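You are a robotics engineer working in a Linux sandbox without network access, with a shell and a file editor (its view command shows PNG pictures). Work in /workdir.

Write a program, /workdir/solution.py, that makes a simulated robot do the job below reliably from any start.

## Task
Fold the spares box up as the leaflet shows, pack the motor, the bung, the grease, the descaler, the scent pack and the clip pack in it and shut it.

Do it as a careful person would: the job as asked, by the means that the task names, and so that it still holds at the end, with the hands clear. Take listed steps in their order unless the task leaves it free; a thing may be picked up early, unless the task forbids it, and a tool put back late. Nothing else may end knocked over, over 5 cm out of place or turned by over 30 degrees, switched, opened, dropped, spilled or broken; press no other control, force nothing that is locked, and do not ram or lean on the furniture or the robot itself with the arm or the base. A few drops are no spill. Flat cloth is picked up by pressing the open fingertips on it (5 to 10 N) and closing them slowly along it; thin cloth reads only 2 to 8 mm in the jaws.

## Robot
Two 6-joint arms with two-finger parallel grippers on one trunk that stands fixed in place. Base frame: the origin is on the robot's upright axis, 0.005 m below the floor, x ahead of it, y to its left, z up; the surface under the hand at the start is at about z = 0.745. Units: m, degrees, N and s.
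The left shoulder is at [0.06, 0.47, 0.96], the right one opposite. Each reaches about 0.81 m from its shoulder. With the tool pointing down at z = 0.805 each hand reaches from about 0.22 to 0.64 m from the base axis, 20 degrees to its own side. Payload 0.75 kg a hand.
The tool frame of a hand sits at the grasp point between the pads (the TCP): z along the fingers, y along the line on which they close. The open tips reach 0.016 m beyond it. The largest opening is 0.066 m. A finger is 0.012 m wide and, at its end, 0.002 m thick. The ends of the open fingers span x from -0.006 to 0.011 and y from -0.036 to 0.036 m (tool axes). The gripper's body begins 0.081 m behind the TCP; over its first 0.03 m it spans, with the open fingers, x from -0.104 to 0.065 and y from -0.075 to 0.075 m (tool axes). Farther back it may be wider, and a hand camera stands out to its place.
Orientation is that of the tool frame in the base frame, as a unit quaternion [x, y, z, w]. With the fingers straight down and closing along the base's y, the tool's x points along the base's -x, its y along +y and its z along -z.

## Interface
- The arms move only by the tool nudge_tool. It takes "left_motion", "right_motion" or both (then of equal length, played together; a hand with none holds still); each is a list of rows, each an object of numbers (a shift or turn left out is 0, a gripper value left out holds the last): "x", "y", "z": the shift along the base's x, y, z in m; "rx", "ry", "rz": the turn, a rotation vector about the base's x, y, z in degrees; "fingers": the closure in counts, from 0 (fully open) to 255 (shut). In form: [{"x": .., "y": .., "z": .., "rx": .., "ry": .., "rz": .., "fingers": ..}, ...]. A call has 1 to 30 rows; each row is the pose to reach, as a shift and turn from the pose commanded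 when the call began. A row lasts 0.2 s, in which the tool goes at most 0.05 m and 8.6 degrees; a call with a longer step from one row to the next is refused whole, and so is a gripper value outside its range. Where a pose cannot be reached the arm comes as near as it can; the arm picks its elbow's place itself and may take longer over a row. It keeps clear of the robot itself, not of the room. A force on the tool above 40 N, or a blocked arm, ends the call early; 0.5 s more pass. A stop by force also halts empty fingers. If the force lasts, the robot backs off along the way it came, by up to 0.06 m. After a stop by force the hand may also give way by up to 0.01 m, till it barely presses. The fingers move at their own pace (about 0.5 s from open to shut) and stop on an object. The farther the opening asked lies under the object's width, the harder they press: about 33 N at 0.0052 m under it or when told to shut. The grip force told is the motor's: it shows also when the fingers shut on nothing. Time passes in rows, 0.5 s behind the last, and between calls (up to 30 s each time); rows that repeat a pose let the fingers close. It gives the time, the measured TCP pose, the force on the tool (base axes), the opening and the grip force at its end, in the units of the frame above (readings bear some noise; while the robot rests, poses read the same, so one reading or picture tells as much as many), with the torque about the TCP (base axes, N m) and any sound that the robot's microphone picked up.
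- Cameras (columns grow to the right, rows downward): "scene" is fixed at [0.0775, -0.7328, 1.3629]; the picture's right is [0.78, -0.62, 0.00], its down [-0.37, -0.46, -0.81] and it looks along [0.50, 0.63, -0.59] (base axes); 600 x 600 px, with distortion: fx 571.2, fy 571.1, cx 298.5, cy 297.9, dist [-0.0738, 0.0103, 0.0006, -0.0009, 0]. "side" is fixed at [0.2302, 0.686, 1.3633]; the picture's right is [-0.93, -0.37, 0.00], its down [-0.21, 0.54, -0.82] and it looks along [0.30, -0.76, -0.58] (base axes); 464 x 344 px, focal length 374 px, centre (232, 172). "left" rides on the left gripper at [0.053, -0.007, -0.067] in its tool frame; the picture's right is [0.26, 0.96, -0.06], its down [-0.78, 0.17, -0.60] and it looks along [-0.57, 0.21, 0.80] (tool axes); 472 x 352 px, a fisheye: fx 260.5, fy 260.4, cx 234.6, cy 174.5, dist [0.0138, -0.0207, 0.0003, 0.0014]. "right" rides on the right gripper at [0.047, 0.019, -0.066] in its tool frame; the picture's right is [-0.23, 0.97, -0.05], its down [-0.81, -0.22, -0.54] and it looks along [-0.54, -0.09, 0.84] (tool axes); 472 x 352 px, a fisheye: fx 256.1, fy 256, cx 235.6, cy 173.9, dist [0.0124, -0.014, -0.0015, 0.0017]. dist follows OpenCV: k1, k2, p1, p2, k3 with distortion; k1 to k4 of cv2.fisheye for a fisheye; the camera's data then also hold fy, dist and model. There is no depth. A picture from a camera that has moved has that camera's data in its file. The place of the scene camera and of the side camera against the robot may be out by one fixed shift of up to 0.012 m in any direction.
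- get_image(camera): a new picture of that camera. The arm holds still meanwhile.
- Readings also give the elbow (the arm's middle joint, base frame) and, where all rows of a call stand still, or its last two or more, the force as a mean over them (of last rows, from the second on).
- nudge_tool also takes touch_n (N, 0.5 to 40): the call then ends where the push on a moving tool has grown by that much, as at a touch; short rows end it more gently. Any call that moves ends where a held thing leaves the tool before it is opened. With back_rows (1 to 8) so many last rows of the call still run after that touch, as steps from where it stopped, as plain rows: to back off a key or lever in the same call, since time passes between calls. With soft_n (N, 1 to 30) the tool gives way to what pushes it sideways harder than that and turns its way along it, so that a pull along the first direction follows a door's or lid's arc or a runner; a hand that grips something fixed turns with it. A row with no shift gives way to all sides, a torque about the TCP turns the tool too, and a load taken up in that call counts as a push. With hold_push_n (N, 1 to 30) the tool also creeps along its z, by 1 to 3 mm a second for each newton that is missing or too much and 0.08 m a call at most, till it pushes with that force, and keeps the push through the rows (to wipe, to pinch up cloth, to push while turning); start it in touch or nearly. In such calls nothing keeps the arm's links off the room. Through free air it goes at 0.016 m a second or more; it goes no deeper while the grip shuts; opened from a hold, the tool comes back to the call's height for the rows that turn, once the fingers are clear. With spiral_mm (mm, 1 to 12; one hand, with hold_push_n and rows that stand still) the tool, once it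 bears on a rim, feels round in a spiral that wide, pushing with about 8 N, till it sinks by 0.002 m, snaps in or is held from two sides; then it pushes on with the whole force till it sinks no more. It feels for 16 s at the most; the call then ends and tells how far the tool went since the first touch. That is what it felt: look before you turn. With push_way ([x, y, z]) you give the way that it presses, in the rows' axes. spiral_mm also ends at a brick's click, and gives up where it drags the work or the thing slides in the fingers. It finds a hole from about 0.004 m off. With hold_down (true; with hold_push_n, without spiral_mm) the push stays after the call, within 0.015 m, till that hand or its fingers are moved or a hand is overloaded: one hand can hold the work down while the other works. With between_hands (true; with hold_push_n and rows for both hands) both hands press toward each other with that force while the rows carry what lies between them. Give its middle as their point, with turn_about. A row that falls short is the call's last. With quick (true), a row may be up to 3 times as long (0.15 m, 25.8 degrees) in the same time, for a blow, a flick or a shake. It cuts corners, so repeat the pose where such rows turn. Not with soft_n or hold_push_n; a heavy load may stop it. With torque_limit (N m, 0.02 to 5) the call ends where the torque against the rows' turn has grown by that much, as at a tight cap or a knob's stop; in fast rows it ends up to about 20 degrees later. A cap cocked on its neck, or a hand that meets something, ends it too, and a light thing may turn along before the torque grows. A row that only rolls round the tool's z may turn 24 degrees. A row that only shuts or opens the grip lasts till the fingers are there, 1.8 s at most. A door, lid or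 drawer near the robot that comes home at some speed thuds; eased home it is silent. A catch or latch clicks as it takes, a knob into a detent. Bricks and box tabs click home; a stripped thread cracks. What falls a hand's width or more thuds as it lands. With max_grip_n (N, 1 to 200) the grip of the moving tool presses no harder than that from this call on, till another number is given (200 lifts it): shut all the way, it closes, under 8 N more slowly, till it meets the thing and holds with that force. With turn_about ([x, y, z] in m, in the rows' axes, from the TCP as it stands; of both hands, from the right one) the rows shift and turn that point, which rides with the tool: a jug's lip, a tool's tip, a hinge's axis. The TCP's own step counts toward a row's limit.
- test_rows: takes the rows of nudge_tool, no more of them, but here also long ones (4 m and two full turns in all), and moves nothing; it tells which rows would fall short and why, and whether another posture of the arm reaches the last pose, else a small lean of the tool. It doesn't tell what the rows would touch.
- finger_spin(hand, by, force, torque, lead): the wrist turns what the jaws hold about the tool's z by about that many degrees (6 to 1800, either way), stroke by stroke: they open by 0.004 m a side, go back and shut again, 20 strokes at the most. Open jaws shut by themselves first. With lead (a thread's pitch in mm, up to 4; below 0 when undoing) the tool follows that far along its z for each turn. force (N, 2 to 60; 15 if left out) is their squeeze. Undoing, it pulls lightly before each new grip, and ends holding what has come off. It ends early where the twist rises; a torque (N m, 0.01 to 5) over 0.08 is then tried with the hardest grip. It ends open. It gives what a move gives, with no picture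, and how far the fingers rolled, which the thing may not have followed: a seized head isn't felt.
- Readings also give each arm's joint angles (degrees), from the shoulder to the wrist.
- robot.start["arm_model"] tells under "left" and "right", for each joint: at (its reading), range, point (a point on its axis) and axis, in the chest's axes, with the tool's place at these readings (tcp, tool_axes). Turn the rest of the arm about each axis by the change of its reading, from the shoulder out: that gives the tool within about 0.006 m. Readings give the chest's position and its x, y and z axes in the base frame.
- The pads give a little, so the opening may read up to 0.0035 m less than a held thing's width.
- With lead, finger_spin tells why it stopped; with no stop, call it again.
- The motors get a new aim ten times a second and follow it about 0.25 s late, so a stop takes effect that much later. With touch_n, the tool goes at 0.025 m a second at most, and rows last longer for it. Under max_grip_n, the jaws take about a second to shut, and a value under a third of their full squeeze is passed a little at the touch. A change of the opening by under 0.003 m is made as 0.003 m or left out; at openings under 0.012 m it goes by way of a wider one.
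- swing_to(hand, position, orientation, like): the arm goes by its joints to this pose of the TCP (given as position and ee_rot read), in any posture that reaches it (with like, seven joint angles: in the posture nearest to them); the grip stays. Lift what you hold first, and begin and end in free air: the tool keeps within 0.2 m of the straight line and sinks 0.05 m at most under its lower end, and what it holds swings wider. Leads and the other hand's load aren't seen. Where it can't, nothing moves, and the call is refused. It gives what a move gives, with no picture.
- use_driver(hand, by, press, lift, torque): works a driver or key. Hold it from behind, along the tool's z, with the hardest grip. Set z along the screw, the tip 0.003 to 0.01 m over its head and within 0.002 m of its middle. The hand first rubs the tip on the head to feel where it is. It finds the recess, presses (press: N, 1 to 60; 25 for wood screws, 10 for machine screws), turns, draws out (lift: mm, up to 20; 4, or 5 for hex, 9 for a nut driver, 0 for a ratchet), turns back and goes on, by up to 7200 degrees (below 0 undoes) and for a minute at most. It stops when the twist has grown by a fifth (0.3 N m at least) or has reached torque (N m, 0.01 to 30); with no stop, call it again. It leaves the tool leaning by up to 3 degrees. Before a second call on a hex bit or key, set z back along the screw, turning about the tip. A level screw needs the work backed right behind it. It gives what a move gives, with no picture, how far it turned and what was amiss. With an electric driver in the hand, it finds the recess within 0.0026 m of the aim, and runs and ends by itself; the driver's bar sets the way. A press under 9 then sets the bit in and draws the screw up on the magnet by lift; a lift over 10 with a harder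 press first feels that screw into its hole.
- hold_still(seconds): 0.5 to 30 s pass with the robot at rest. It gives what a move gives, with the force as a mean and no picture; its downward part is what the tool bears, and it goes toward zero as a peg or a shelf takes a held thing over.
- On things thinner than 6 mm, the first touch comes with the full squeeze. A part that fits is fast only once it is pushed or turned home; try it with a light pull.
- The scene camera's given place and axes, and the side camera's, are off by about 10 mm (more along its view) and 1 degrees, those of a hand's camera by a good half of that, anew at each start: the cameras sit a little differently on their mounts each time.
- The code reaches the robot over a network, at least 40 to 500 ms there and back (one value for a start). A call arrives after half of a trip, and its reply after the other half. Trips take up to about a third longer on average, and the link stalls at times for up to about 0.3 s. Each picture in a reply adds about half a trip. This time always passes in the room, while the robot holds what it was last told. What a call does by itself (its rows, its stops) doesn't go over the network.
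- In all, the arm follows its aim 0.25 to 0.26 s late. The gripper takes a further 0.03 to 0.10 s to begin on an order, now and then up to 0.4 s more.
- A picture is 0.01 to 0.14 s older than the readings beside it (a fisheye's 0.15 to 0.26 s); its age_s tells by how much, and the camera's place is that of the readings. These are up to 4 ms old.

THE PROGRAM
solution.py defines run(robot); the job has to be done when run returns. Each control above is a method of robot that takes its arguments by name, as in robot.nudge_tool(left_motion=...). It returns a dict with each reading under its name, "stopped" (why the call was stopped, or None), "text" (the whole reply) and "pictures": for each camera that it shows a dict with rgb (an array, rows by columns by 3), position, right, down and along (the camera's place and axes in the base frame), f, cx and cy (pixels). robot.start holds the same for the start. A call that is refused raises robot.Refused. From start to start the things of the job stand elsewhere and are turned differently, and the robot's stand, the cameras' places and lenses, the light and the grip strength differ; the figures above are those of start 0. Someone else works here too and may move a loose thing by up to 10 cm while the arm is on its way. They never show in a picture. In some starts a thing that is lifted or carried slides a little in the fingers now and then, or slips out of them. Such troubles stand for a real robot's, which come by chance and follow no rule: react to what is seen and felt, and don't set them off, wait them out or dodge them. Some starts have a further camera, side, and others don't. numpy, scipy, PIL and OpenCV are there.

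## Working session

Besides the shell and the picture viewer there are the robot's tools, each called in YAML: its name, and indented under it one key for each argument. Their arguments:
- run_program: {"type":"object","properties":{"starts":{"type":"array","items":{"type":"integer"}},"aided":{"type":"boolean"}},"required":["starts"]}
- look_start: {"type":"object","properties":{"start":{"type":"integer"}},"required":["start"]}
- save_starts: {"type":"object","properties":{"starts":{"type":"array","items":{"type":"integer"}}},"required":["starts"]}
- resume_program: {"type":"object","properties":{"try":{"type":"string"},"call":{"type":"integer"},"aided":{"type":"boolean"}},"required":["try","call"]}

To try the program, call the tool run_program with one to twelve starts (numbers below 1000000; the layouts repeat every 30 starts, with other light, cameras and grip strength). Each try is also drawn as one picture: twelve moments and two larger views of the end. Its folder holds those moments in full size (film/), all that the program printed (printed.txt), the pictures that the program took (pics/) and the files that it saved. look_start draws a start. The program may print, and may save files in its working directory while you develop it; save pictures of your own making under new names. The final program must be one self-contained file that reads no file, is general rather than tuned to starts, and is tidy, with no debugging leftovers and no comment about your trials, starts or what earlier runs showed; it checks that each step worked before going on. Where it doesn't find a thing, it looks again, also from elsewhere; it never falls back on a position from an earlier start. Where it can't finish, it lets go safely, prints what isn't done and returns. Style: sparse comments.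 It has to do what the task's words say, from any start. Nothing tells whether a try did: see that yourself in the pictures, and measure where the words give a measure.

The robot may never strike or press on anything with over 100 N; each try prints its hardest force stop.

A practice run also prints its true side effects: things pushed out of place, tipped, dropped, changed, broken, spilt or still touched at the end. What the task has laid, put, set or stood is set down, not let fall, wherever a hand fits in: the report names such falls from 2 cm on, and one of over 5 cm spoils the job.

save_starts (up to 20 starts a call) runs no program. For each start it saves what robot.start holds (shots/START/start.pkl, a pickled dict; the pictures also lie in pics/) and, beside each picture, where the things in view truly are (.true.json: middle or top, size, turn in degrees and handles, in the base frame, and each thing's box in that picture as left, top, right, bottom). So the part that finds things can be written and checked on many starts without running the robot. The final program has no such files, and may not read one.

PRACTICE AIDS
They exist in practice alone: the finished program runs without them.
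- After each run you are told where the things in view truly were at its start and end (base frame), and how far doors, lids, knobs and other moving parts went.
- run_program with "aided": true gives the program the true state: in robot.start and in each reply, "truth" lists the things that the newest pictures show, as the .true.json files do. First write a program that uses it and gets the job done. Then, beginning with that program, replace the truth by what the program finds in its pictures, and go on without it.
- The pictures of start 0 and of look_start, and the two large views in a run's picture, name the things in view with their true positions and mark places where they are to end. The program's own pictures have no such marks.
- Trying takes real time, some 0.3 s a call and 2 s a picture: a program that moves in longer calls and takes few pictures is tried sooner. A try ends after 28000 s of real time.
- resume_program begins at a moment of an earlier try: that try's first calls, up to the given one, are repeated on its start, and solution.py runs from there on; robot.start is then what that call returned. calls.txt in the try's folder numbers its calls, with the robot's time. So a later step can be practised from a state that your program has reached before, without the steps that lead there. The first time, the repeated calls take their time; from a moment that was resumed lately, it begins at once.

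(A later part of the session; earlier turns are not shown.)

View /workdir/tmp/b.png

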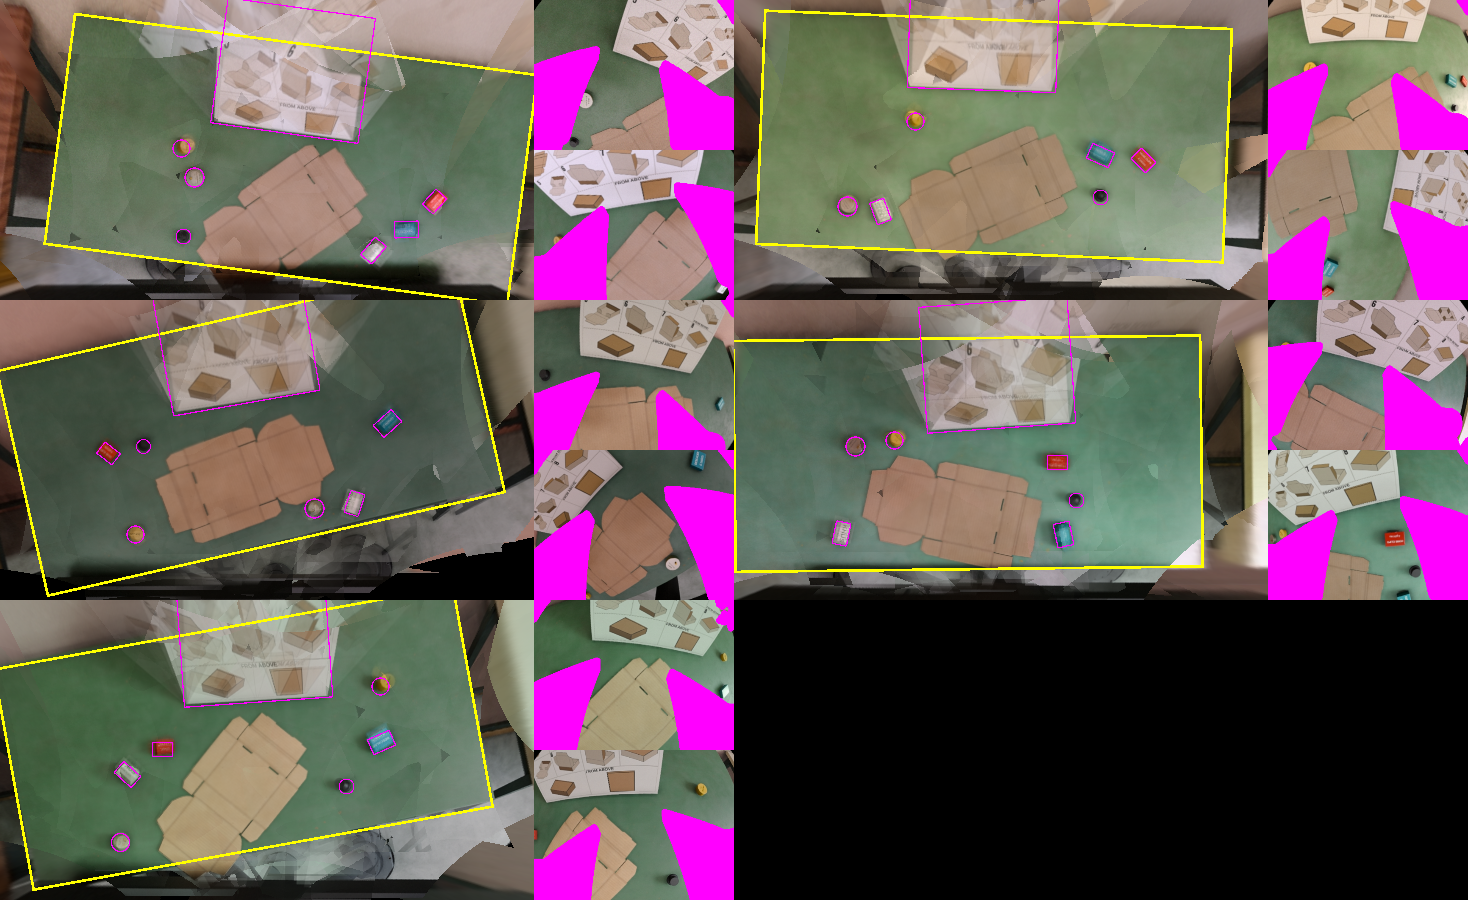

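```bash
cd /workdir && wc -l src/*.py dev/*.py | tail -80 && cat src/a_geom.py src/b_kin.py
```

```text
   179 src/a_geom.py
    75 src/b_kin.py
    85 src/c_box.py
   241 src/d_arms.py
   125 src/e_blank.py
   217 src/f_plan.py
   187 src/g_survey.py
   131 src/h_things.py
   251 src/i_strokes.py
    75 src/k_pack.py
   117 src/l_lid.py
    27 dev/an1.py
    10 dev/an10.py
     9 dev/an11.py
    15 dev/an12.py
    19 dev/an13.py
    19 dev/an14.py
    11 dev/an15.py
    14 dev/an16.py
    17 dev/an17.py
    35 dev/an18.py
    20 dev/an2.py
    31 dev/an3.py
    24 dev/an4.py
    26 dev/an5.py
    38 dev/an6.py
    29 dev/an7.py
    17 dev/an8.py
    19 dev/an9.py
    19 dev/close.py
    26 dev/dry.py
    26 dev/e1.py
    33 dev/e10.py
    13 dev/e11.py
    33 dev/e12.py
     9 dev/e13.py
    32 dev/e14.py
     6 dev/e15.py
    15 dev/e16.py
    25 dev/e17.py
    16 dev/e18.py
    19 dev/e19.py
    21 dev/e2.py
    17 dev/e20.py
    17 dev/e21.py
    15 dev/e22.py
     3 dev/e23.py
    20 dev/e24.py
    15 dev/e25.py
    10 dev/e26.py
     9 dev/e3.py
    17 dev/e4.py
    17 dev/e5.py
    30 dev/e6.py
    39 dev/e7.py
    19 dev/e8.py
    29 dev/e9.py
     7 dev/film.py
    27 dev/fit0.py
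    93 dev/harness.py
    15 dev/lead.py
     5 dev/lg.py
    12 dev/lid.py
    17 dev/mont.py
    23 dev/off.py
     9 dev/reach.py
     9 dev/rect.py
    71 dev/roll.py
    10 dev/shorts.py
    55 dev/tools.py
    14 dev/top.py
    16 dev/top2.py
    16 dev/top3.py
    23 dev/util.py
  3035 total
import re

import cv2
import numpy as np
from scipy import ndimage
from scipy.optimize import least_squares, linear_sum_assignment
from scipy.spatial.transform import Rotation

MM = 0.001
EX, EY, EZ = np.eye(3)


def unit(v):
    v = np.asarray(v, float)
    return v / np.maximum(np.linalg.norm(v, axis=-1, keepdims=True), 1e-12)


def rot(axis, degrees):
    return cv2.Rodrigues(unit(axis) * np.radians(degrees))[0]


def rotvec(R):
    return Rotation.from_matrix(R).as_rotvec()


def turned(axis, radians):
    """Rotations about a coordinate axis (0, 1 or 2), for any array of angles."""
    i, j = (axis + 1) % 3, (axis + 2) % 3
    R = np.zeros(np.shape(radians) + (3, 3))
    R[..., axis, axis] = 1
    R[..., i, i] = R[..., j, j] = np.cos(radians)
    R[..., j, i] = np.sin(radians)
    R[..., i, j] = -R[..., j, i]
    return R


def frame(R=None, p=(0, 0, 0)):
    R = np.eye(3) if R is None else R
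    T = np.zeros(np.broadcast_shapes(R.shape[:-2], np.shape(p)[:-1]) + (4, 4))
    T[..., :3, :3], T[..., :3, 3], T[..., 3, 3] = R, p, 1
    return T


def twist(v):
    return frame(cv2.Rodrigues(np.asarray(v[3:6], float))[0], v[:3])


def inv(T):
    R = np.swapaxes(T[..., :3, :3], -1, -2)
    return frame(R, -(R @ T[..., :3, 3:])[..., 0])


def apply(T, points):
    points = np.asarray(points, float)
    shift = T[..., None, :3, 3] if T.ndim > 2 and points.ndim > 1 else T[..., :3, 3]
    return points @ np.swapaxes(T[..., :3, :3], -1, -2) + shift


def hinge(point, axis, degrees):
    R = rot(axis, degrees)
    return frame(R, point - R @ point)


def shift(way):
    return frame(None, way)


def flat(x, y, z, degrees):
    return frame(turned(2, np.radians(degrees)), np.stack(np.broadcast_arrays(x, y, z), -1))


def heading(T):
    return np.degrees(np.arctan2(T[..., 1, 0], T[..., 0, 0]))


class Picture:
    """An image with its lens model and the camera pose that came with it."""

    def __init__(self, data):
        self.rgb = np.ascontiguousarray(data["rgb"], np.uint8)
        self.h, self.w = self.rgb.shape[:2]
        self.f = np.array([data["f"], data.get("fy", data["f"])], float)
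        self.c = np.array([data["cx"], data["cy"]], float)
        self.fisheye = data.get("model") == "fisheye"
        self.k = np.zeros(5)
        if data.get("dist") is not None:
            self.k[:len(data["dist"])] = data["dist"]
        u, _, vt = np.linalg.svd(np.column_stack([data["right"], data["down"], data["along"]]))
        self.pose = frame(u @ vt, data["position"])

    def _distort(self, xy):
        k1, k2, p1, p2, k3 = self.k
        x, y = xy[..., 0], xy[..., 1]
        r2 = np.minimum(x * x + y * y, 2.0)
        g = 1 + r2 * (k1 + r2 * (k2 + r2 * k3))
        return np.stack([x * g + 2 * p1 * x * y + p2 * (r2 + 2 * x * x),
                         y * g + p1 * (r2 + 2 * y * y) + 2 * p2 * x * y], -1)

    def _bend(self, t):
        k, t2 = self.k, np.minimum(t * t, 2.0)
        return 1 + t2 * (k[0] + t2 * (k[1] + t2 * (k[2] + t2 * k[3])))

    def pixels(self, local):
        """Pixels of points given in the camera's own frame."""
        if self.fisheye:
            r = np.maximum(np.hypot(local[..., 0], local[..., 1]), 1e-9)
            t = np.arctan2(r, local[..., 2])
            xy = local[..., :2] * (t * self._bend(t) / r)[..., None]
        else:
            xy = self._distort(local[..., :2] / np.maximum(local[..., 2:], 1e-3))
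        return xy * self.f + self.c

    def rays(self, uv):
        """Unit rays of pixels in the camera's own frame."""
        xy = (np.asarray(uv, float) - self.c) / self.f
        if self.fisheye:
            r = np.maximum(np.hypot(xy[..., 0], xy[..., 1]), 1e-9)
            t = r
            for _ in range(6):
                t = r / self._bend(t)
            return np.concatenate([xy * (np.sin(t) / r)[..., None], np.cos(t)[..., None]], -1)
        g = xy
        for _ in range(8):
            g = g + xy - self._distort(g)
        return unit(np.concatenate([g, np.ones_like(g[..., :1])], -1))

    def project(self, points, pose=None):
        return self.pixels(apply(inv(self.pose if pose is None else pose), points))

    def inside(self, uv, margin=2):
        return ((uv[..., 0] >= margin) & (uv[..., 0] <= self.w - 1 - margin)
                & (uv[..., 1] >= margin) & (uv[..., 1] <= self.h - 1 - margin))


def sample(image, uv):
    uv = np.asarray(uv, np.float32)
    grid = uv if uv.ndim == 3 else uv.reshape(-1, 1, 2)
    out = cv2.remap(image, grid[..., 0], grid[..., 1], cv2.INTER_LINEAR, borderMode=cv2.BORDER_CONSTANT)
    return out.reshape(uv.shape[:-1] + image.shape[2:])


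def blur(image, sigma):
    return cv2.GaussianBlur(np.asarray(image, np.float32), (0, 0), sigma)


def grown(mask, steps):
    """The mask enlarged by so many pixels, or shrunk for a negative number."""
    kernel = cv2.getStructuringElement(cv2.MORPH_ELLIPSE, (2 * abs(steps) + 1,) * 2)
    return (cv2.dilate if steps > 0 else cv2.erode)(mask.astype(np.uint8), kernel) > 0


def patches(mask, least):
    """The connected parts of a mask that have at least so many pixels."""
    labels, _ = ndimage.label(mask)
    return (np.bincount(labels.ravel()) >= least)[labels] & mask


def hull_mask(shape, pixels):
    hull = cv2.convexHull(np.round(np.asarray(pixels) * 16).astype(np.int32))
    return cv2.fillConvexPoly(np.zeros(shape, np.uint8), hull, 1, shift=4) > 0


class Grid:
    """Square cells on a part of the table; columns run along x, rows along y."""

    def __init__(self, low, high, cell):
        self.low, self.cell = np.array(low, float), cell
        self.xy = np.stack(np.meshgrid(*(np.arange(a, b, cell) for a, b in zip(low, high))), -1)
        self.shape = self.xy.shape[:2]

    def points(self, z):
        return np.insert(self.xy, 2, z, 2)

    def pixels(self, points):
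        return (np.asarray(points)[..., :2] - self.low) / self.cell

    def read(self, image, points):
        i = np.clip(np.round(self.pixels(points)).astype(int), 0, np.array(self.shape[::-1]) - 1)
        return image[i[..., 1], i[..., 0]]
SHOULDER = np.array([0.06, 0.47, 0.96])
UPPER_ARM = np.array([0.05955, 0.0, 0.3])
FOREARM, WRIST = 0.3, 0.1997
JOINT_RANGE = np.radians([[-175, 175], [-104, 70], [2, 178], [-175, 175], [-105, 126], [-175, 175]])
EASY_POSTURE = np.radians([0, 0, 90, 0, 90, 0])
SIDE = {"left": 1, "right": -1}


def joints_of(reading, hand):
    """The six moving joints in radians, with the same senses for both arms."""
    q = np.radians(np.delete(np.array(reading[hand + "_joint angles"], float), 2))
    return q * [-SIDE[hand], 1, 1, -SIDE[hand], 1, -SIDE[hand]]


def chain(hand, q):
    """Tool pose, and a point and the axis of each joint."""
    q = np.moveaxis(q, -1, 0)
    R2 = turned(2, q[0]) @ turned(1, q[1])
    R3 = R2 @ turned(1, q[2])
    R5 = R3 @ turned(2, q[3]) @ turned(1, q[4])
    shoulder = SHOULDER * [1, SIDE[hand], 1] + 0 * R2[..., 0]
    elbow = shoulder + R2 @ UPPER_ARM
    wrist = elbow + R3[..., 2] * FOREARM
    tool = frame(R5 @ turned(2, q[5]), wrist + R5[..., 2] * WRIST)
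    points = np.stack([shoulder, shoulder, elbow, wrist, wrist, wrist], -2)
    axes = np.stack([EZ + 0 * wrist, R2[..., 1], R2[..., 1], R3[..., 2], R5[..., 1], R5[..., 2]], -2)
    return tool, points, axes


def solve_arm(hand, T, near=None):
    """Joint angles for tool poses, and the reach that is left in metres."""
    d = T[..., :3, 3] - T[..., :3, 2] * WRIST - SHOULDER * [1, SIDE[hand], 1]
    span, upper = np.linalg.norm(d, axis=-1), np.linalg.norm(UPPER_ARM)
    crook = np.arctan2(UPPER_ARM[0], UPPER_ARM[2])
    at_shoulder = np.arccos(np.clip((upper ** 2 + span ** 2 - FOREARM ** 2) / (2 * upper * span), -1, 1))
    at_elbow = np.arccos(np.clip((upper ** 2 + FOREARM ** 2 - span ** 2) / (2 * upper * FOREARM), -1, 1))
    q = [np.arctan2(d[..., 1], d[..., 0]), np.arctan2(np.hypot(d[..., 0], d[..., 1]), d[..., 2]) - at_shoulder - crook,
         np.pi - at_elbow + crook]
    W = turned(1, -q[1] - q[2]) @ turned(2, -q[0]) @ T[..., :3, :3]
    q = np.stack(q + [np.arctan2(W[..., 1, 2], W[..., 0, 2]), np.arccos(np.clip(W[..., 2, 2], -1, 1)),
                      np.arctan2(W[..., 2, 1], -W[..., 2, 0])], -1)
    near, weights = (EASY_POSTURE, [0, 0, 0, 1, 0.5, 0]) if near is None else (near, np.ones(6))
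    a, b = [o - 2 * np.pi * np.round((o - near) / (2 * np.pi))
            for o in (q, q * [1, 1, 1, 1, -1, 1] + [0, 0, 0, np.pi, 0, np.pi])]
    return np.where((abs(a - near) @ weights < abs(b - near) @ weights)[..., None], a, b), upper + FOREARM - span


def posture_margin(q, spare):
    """1 or more for an easy posture, below 0 for one that cannot be used."""
    limits = np.degrees(np.minimum(q - JOINT_RANGE[:, 0], JOINT_RANGE[:, 1] - q).min(-1))
    bend = np.abs(np.degrees(q[..., 4]))
    return np.minimum((spare - 0.004) / 0.025, np.min([(limits - 4) / 15, (bend - 9) / 15, (102 - bend) / 8], 0))


def aim(z, x):
    """Tool orientation with its fingers along z and its camera side toward x."""
    z = unit(z)
    y = unit(np.cross(z, x))
    return np.column_stack([np.cross(y, z), y, z])


def pointing(azimuth, tilt, roll):
    """Tool orientation: fingers tilted from straight down toward the azimuth, then rolled.

    At roll 0 the hand camera is underneath, on the side away from the azimuth."""
    return turned(2, np.radians(azimuth)) @ turned(1, np.radians(180 - tilt)) @ turned(2, np.radians(roll))


def _orientations(step=10):
    ways = [(azimuth, tilt, roll) for tilt in range(0, 101, step) for roll in range(0, 360, 15)
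            for azimuth in np.linspace(0, 360, 1 + round(360 / step * np.sin(np.radians(tilt))), endpoint=False)]
    return pointing(*np.transpose(ways))


ORIENTATIONS = _orientations()
```

```bash
cd /workdir && cat src/c_box.py src/d_arms.py
```

```text
# Box frame: origin in the middle of the bottom panel, y toward the lid, z up; lengths in mm.
HALF_CARD = 1.6


def _mirrored(half):
    return half + [(-x, y) for x, y in reversed(half)]


def _panels():
    """name: (parent, point on the crease, axis of folding, outline in the flat blank)."""
    panels = {
        "bottom": (None, (0, 0), EX, _mirrored([(91.6, -81.6), (91.6, 81.6)])),
        "front": ("bottom", (0, -81.6), -EX, _mirrored([(93.2, -132.6), (93.2, -81.6)])),
        "rim": ("front", (0, -132.6), -EX, _mirrored([(89.3, -139.2), (89.3, -132.6)])),
        "inner": ("rim", (0, -139.2), -EX,
                  _mirrored([(33, -188.3), (35, -191.4), (66, -191.4), (68, -188.3), (86.6, -188.3), (89.3, -139.2)])),
        "back": ("bottom", (0, 81.6), EX, _mirrored([(91.6, 81.6), (91.6, 132.6)])),
        "lid": ("back", (0, 132.6), EX, _mirrored([(87, 132.6), (87, 285.3)])),
        "flap": ("lid", (0, 285.3), EX, _mirrored([(82, 285.3), (70, 328.8)])),
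    }
    for s in (-1, 1):
        def sided(points):
            return [(s * x, y) for x, y in points][::s]
        panels["side", s] = ("bottom", (s * 91.6, 0), -s * EY, sided([(91.6, -78), (143, -78), (143, 78), (91.6, 78)]))
        panels["front ear", s] = (("side", s), (0, -78), -EX,
                                  sided([(95, -137.5), (131.2, -137.5), (141.2, -118), (141.2, -78), (95, -78)]))
        panels["back ear", s] = (("side", s), (0, 78), EX,
                                 sided([(95, 78), (141.2, 78), (141.2, 116.5), (131, 135.8), (95, 135.8)]))
        panels["wing", s] = ("lid", (s * 87, 0), -s * EY,
                             sided([(87, 137.4), (101.5, 142.7), (113.5, 155.3), (123, 170.8), (130, 187.3),
                                    (130, 262.3), (87, 279.7)]))
    return {name: (parent, np.append(pivot, 0) * MM, axis, np.array(outline, float) * MM)
            for name, (parent, pivot, axis, outline) in panels.items()}


PANELS = _panels()
SLABS = {name: (np.append(outline.min(0), -HALF_CARD * MM), np.append(outline.max(0), HALF_CARD * MM))
         for name, (_, _, _, outline) in PANELS.items()}
CREASES = {name: frame(np.column_stack([np.cross(EZ, axis), EZ, axis]), pivot)
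           for name, (_, pivot, axis, _) in PANELS.items()}


def panel_frames(angles):
    frames = {None: np.eye(4)}
    for name, (parent, pivot, axis, _) in PANELS.items():
        frames[name] = frames[parent] @ hinge(pivot, axis, angles.get(name, 0))
    return frames


def within(outline, points):
    x, y = points[..., 0, None], points[..., 1, None]
    a, b = outline, np.roll(outline, -1, 0)
    crossing = (a[:, 1] > y) != (b[:, 1] > y)
    at = a[:, 0] + (y - a[:, 1]) * (b[:, 0] - a[:, 0]) / (b[:, 1] - a[:, 1] + 1e-12)
    return (crossing & (x < at)).sum(-1) % 2 == 1


def _cut_edges(step=5 * MM):
    """name: points along the panel's cut edges, with their outward normals."""
    edges = {}
    for name, (_, _, _, outline) in PANELS.items():
        points, normals = [], []
        for a, b in zip(outline, np.roll(outline, -1, 0)):
            count = int(np.linalg.norm(b - a) / step)
            normal = unit([b[1] - a[1], a[0] - b[0]])
            for i in range(count):
                p = a + (b - a) * (i + 0.5) / count
                if not any(within(other[3], p + normal * 0.3 * MM) for other in PANELS.values()):
                    points.append([*p, 0])
                    normals.append([*normal, 0])
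        edges[name] = np.reshape(points, (-1, 3)), np.reshape(normals, (-1, 3))
    return edges


CUT_EDGES = _cut_edges()


def _blank_outline():
    points = np.vstack([e[0] for e in CUT_EDGES.values()])
    normals = np.vstack([e[1] for e in CUT_EDGES.values()])
    free = ~np.any([within(p[3], points + normals * 6 * MM) for p in PANELS.values()], 0)
    return points[free] + EZ * HALF_CARD * MM, normals[free]


OUTLINE = _blank_outline()
class Trouble(Exception):
    """A step did not work."""


MAX_OPENING = 0.066
TIP = np.array([3, 0, 15]) * MM
NO_LOAD = np.zeros((0, 4))
STIFFNESS = np.array([45, 265, 227, 78, 37, 10.4])
SAG = np.radians([0, 0.168, 0.158, 0.8, 0.7, 0])
FRICTION = np.radians([0.22, 0.1, 0.3, 0.12, 0.06, 0.3])
LOAD_FRICTION = np.radians([0, 0.09, 0.035, 0, 0, 0])


def gravity_torque(hand, q):
    tool, points, axes = chain(hand, q)
    masses = np.array([0, 0.79, 0.32, 0.41, 0.115, 0.6])
    forearm = points[3] - points[2]
    centres = np.array([points[0], points[1] + 0.7 * (points[2] - points[1]), points[2] + 0.35 * forearm,
                        points[2] + 0.84 * forearm, points[3] + 0.047 * axes[5], apply(tool, [-0.015, 0, -0.09])])
    carried = np.cumsum(masses[::-1])[::-1]
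    lever = np.cumsum((masses[:, None] * centres)[::-1], 0)[::-1] - carried[:, None] * points
    return 9.81 * (axes[:, 1] * lever[:, 0] - axes[:, 0] * lever[:, 1])


def between(A, B, t):
    turn = cv2.Rodrigues(rotvec(B[:3, :3] @ A[:3, :3].T) * t)[0]
    return frame(turn @ A[:3, :3], A[:3, 3] + t * (B[:3, 3] - A[:3, 3]))


def apart(A, B):
    """Distance in metres and angle in degrees between two poses."""
    cosine = ((A[..., :3, :3] * B[..., :3, :3]).sum((-1, -2)) - 1) / 2
    return np.linalg.norm(B[..., :3, 3] - A[..., :3, 3], axis=-1), np.degrees(np.arccos(np.clip(cosine, -1, 1)))


class Arm:
    """One arm: its readings, what it was told, and where it truly is."""

    def __init__(self, hand, start):
        self.hand = hand
        self.shoulder = SHOULDER * [1, SIDE[hand], 1]
        self.errors = np.zeros(17)
        self.read(start)
        self.mount = inv(chain(hand, self.q)[0]) @ Picture(start["pictures"][hand]).pose
        self.sag, self.drag = np.ones(6), np.ones(6)
        self.lags = []
        self.load = NO_LOAD
        self.asked = self.opening
        self.guess_told()

    def guess_told(self):
        """Work out the joints' aims from the motors' torque."""
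        self.way, self.push = np.zeros(6), np.zeros(3)
        _, points, axes = chain(self.hand, self.q)
        self.told = self.q - self.lag(self.q, self.way) - np.cross(axes, points[3] - points) @ self.force / STIFFNESS

    def read(self, reading):
        q = joints_of(reading, self.hand)
        T = chain(self.hand, q)[0]
        T[:3, 3] = reading[self.hand + "_position"]
        self.q = np.r_[solve_arm(self.hand, T, q)[0][:3], q[3:]]
        self.opening = reading[self.hand + "_opening"]
        self.force = np.array(reading.get(self.hand + "_mean force", reading[self.hand + "_force"]))

    def base(self, errors):
        return frame(None, self.shoulder) @ twist(np.append(errors[:5], 0)) @ frame(None, -self.shoulder)

    def tool(self, q=None, errors=None):
        errors = self.errors if errors is None else errors
        return self.base(errors) @ chain(self.hand, (self.q if q is None else q) + errors[5:11])[0]

    def lens(self, errors=None):
        return self.mount @ twist((self.errors if errors is None else errors)[11:])

    def solve(self, T, near=None):
        offsets = self.errors[5:11]
        q, spare = solve_arm(self.hand, inv(self.base(self.errors)) @ T, None if near is None else near + offsets)
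        return q - offsets, spare

    def lag(self, q, way):
        """How far the joints stay off their aim when they move that way."""
        load = gravity_torque(self.hand, q)
        return self.sag * SAG * load - way * self.drag * (FRICTION + LOAD_FRICTION * np.abs(load))

    def learn_lag(self, moved):
        load = gravity_torque(self.hand, self.q)
        terms = [SAG * load, -self.way * (FRICTION + LOAD_FRICTION * np.abs(load)), self.q - self.told]
        self.lags = self.lags[-40:] + [np.array(terms) * moved]
        for j, data in enumerate(np.degrees(self.lags).transpose(2, 0, 1)):
            data = np.vstack([data, [[0.4, 0, 0.4], [0, 0.2, 0.2]]])
            self.sag[j], self.drag[j] = np.clip(np.linalg.lstsq(data[:, :2], data[:, 2], rcond=None)[0], 0, 2.5)

    def route(self, poses, forces, openings, step, turn):
        """Joint angles, pushes and openings along straight lines through the poses."""
        route, loads, A = [self.q], [np.append(self.push, self.asked)], self.tool()
        for B, load in zip(poses, np.column_stack([forces, openings])):
            distance, angle = apart(A, B)
            count = max(1, int(np.ceil(max(distance / step, angle / turn, np.linalg.norm(load - loads[-1]) / 4))))
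            loads += list(np.linspace(loads[-1], load, count + 1)[1:])
            for i in range(count):
                route.append(self.solve(between(A, B, (i + 1) / count), route[-1])[0])
            A = B
        return route[1:], np.array(loads)[1:, :3], np.array(loads)[1:, 3]

    def give(self, q, force):
        """How far the aims have to lead the joints for the fingertips to push with that force."""
        tool, points, axes = chain(self.hand, q)
        return np.cross(axes, apply(tool, TIP) - points) @ force / STIFFNESS

    def bridged(self, aims, openings):
        """(aim, opening) rows, with further ones wherever a step is too long for a row."""
        rows = [(self.told, None)]
        for q, opening in zip(aims, np.broadcast_to(openings, len(aims))):
            distance, angle = apart(chain(self.hand, rows[-1][0])[0], chain(self.hand, q)[0])
            rows += [(a, opening) for a in np.linspace(rows[-1][0], q, int(max(distance / 0.04, angle / 7.5)) + 2)[1:]]
        return rows[1:]

    def rows(self, plan):
        origin, rows = chain(self.hand, self.told)[0], []
        for self.told, opening in plan:
            T = chain(self.hand, self.told)[0]
            values = np.r_[T[:3, 3] - origin[:3, 3], np.degrees(rotvec(T[:3, :3] @ origin[:3, :3].T))]
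            rows.append(dict(zip(("x", "y", "z", "rx", "ry", "rz"), values.tolist())))
            if opening is not None:
                self.asked, rows[-1]["fingers"] = float(opening), closure(opening)
        return rows

    def aims(self, route):
        """What the joints have to be told in order to follow the route."""
        aims, at = [], self.q.copy()
        for q in route:
            moving = np.abs(q - at) > np.radians(0.03)
            self.way = np.where(moving, np.sign(q - at), self.way)
            at = np.where(moving, q, at)
            aims.append(q - self.lag(q, self.way))
        return aims


def closure(opening):
    return float(np.clip(255 * (1 - opening / MAX_OPENING), 0, 255))


class Rig:
    """Both arms and the cameras."""

    def __init__(self, robot):
        self.robot = robot
        self.arms = {hand: Arm(hand, robot.start) for hand in SIDE}
        self.reply = robot.start
        self.brace = None

    def other(self, arm):
        return self.arms["left" if arm.hand == "right" else "right"]

    def _note(self, reply):
        self.reply = reply
        for arm in self.arms.values():
            arm.read(reply)

    def send(self, aims, openings=None, carrying=False, **options):
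        """Play joint aims, {arm: [q, ...]}, and openings, {arm: m or [m, ...]}, as rows."""
        plans = {arm: arm.bridged(qs, (openings or {}).get(arm)) for arm, qs in aims.items()}
        stops = 0
        while plans:
            count = min(30, max(map(len, plans.values())))
            motions = {arm.hand + "_motion": arm.rows((plan + plan[-1:] * count)[:count]) for arm, plan in plans.items()}
            self._note(self.robot.nudge_tool(**motions, **options))
            why = self.reply["stopped"] or "short" in self.reply["text"] and "a move fell short"
            if not why:
                plans = {arm: plan[count:] for arm, plan in plans.items() if plan[count:]}
                continue
            row, stops = re.search(r"row (\d+)", why), stops + 1
            left = {arm: plans.get(arm, [])[int(row[1]) - 1 if row else count:] or [(arm.told, None)] for arm in self.arms.values()}
            for arm in self.arms.values():
                arm.guess_told()
            if carrying or stops > 5 or "left the tool" not in why:
                self.brace = None
                raise Trouble(why)
            plans = {arm: arm.bridged(*zip(*plan)) for arm, plan in left.items()}

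    def follow(self, arm, poses, forces=np.zeros(3), step=0.01, turn=6, opening=None, rest=1):
        """Go through the poses in straight lines while the fingertips push with the forces."""
        openings = np.broadcast_to(arm.asked if opening is None else opening, len(poses))
        route, pushes, openings = arm.route(poses, np.broadcast_to(forces, (len(poses), 3)), openings, step, turn)
        aims = [a + arm.give(q, push) for a, q, push in zip(arm.aims(route), route, pushes)]
        self.send({arm: aims + aims[-1:] * rest}, opening is not None and {arm: np.pad(openings, (0, rest), "edge")})
        arm.push = pushes[-1]

    def together(self, moves, count):
        """Move both hands at once: {arm: (poses, force)}, with count rows from each pose to the next."""
        aims = {}
        for arm, (poses, force) in moves.items():
            route = [arm.solve(between(A, B, (i + 1) / count), arm.q)[0] for A, B in zip(poses, poses[1:]) for i in range(count)]
            aims[arm] = [a + arm.give(q, force) for a, q in zip(arm.aims(route), route)]
            arm.push = force
        self.send(aims)

    def reach(self, arm, T, way, most, within=1.2 * MM, tip=TIP, tries=4):
        """Adjust the push along a way until the fingertips are at their place; gives what they stay short by."""
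        for _ in range(tries + 1):
            short = (apply(T, tip) - apply(arm.tool(), tip)) @ way
            softness = (apply(arm.tool(arm.q + arm.give(arm.q, way)), TIP) - apply(arm.tool(), TIP)) @ way
            more = np.clip(np.clip(short / softness, -4, 4), -2 - arm.push @ way, most - arm.push @ way)
            if abs(short) < within or abs(more) < 0.1 or _ == tries:
                return short
            goal = arm.told + arm.give(arm.q, more * way)
            self.send({arm: [(arm.told + goal) / 2, goal, goal]})
            arm.push = arm.push + more * way

    def lean(self, arm, force, firm=1.0):
        """Push on what the fingertips rest against; firm is the share of the joints' friction that is added."""
        lead = arm.give(arm.q, force)
        arm.way = firm * np.clip(lead / np.radians(0.2), -1, 1)
        goal = arm.q - arm.lag(arm.q, arm.way) + lead
        self.send({arm: arm.told + np.outer([0.35, 0.7, 1, 1], goal - arm.told)})
        arm.push = force

    def wait(self, seconds):
        self._note(self.robot.hold_still(seconds=seconds))

    def settle(self, arm, T, within=0.7 * MM, tries=3):
        """Correct a pose in free air."""
        goal = arm.solve(T, arm.q)[0]
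        for _ in range(tries):
            if apart(arm.tool(), T)[0] < within:
                break
            miss = goal - arm.q
            way = np.where(np.abs(miss) > np.radians(0.05), np.sign(miss), arm.way)
            told = np.where(way == arm.way, arm.told + miss, goal - arm.lag(goal, 0.9 * way))
            arm.way = way
            self.send({arm: [told] * 2})

    def fingers(self, arm, opening, **options):
        self.send({arm: [arm.told] * 2}, {arm: [opening]}, **options)

    def look(self, arm):
        picture = Picture(self.robot.get_image(camera=arm.hand)["pictures"][arm.hand])
        picture.q = solve_arm(arm.hand, picture.pose @ inv(arm.mount), arm.q)[0]
        picture.arm, picture.other = arm, (self.other(arm).q, self.other(arm).opening)
        picture.pose = arm.tool(picture.q) @ arm.lens()
        return picture
```

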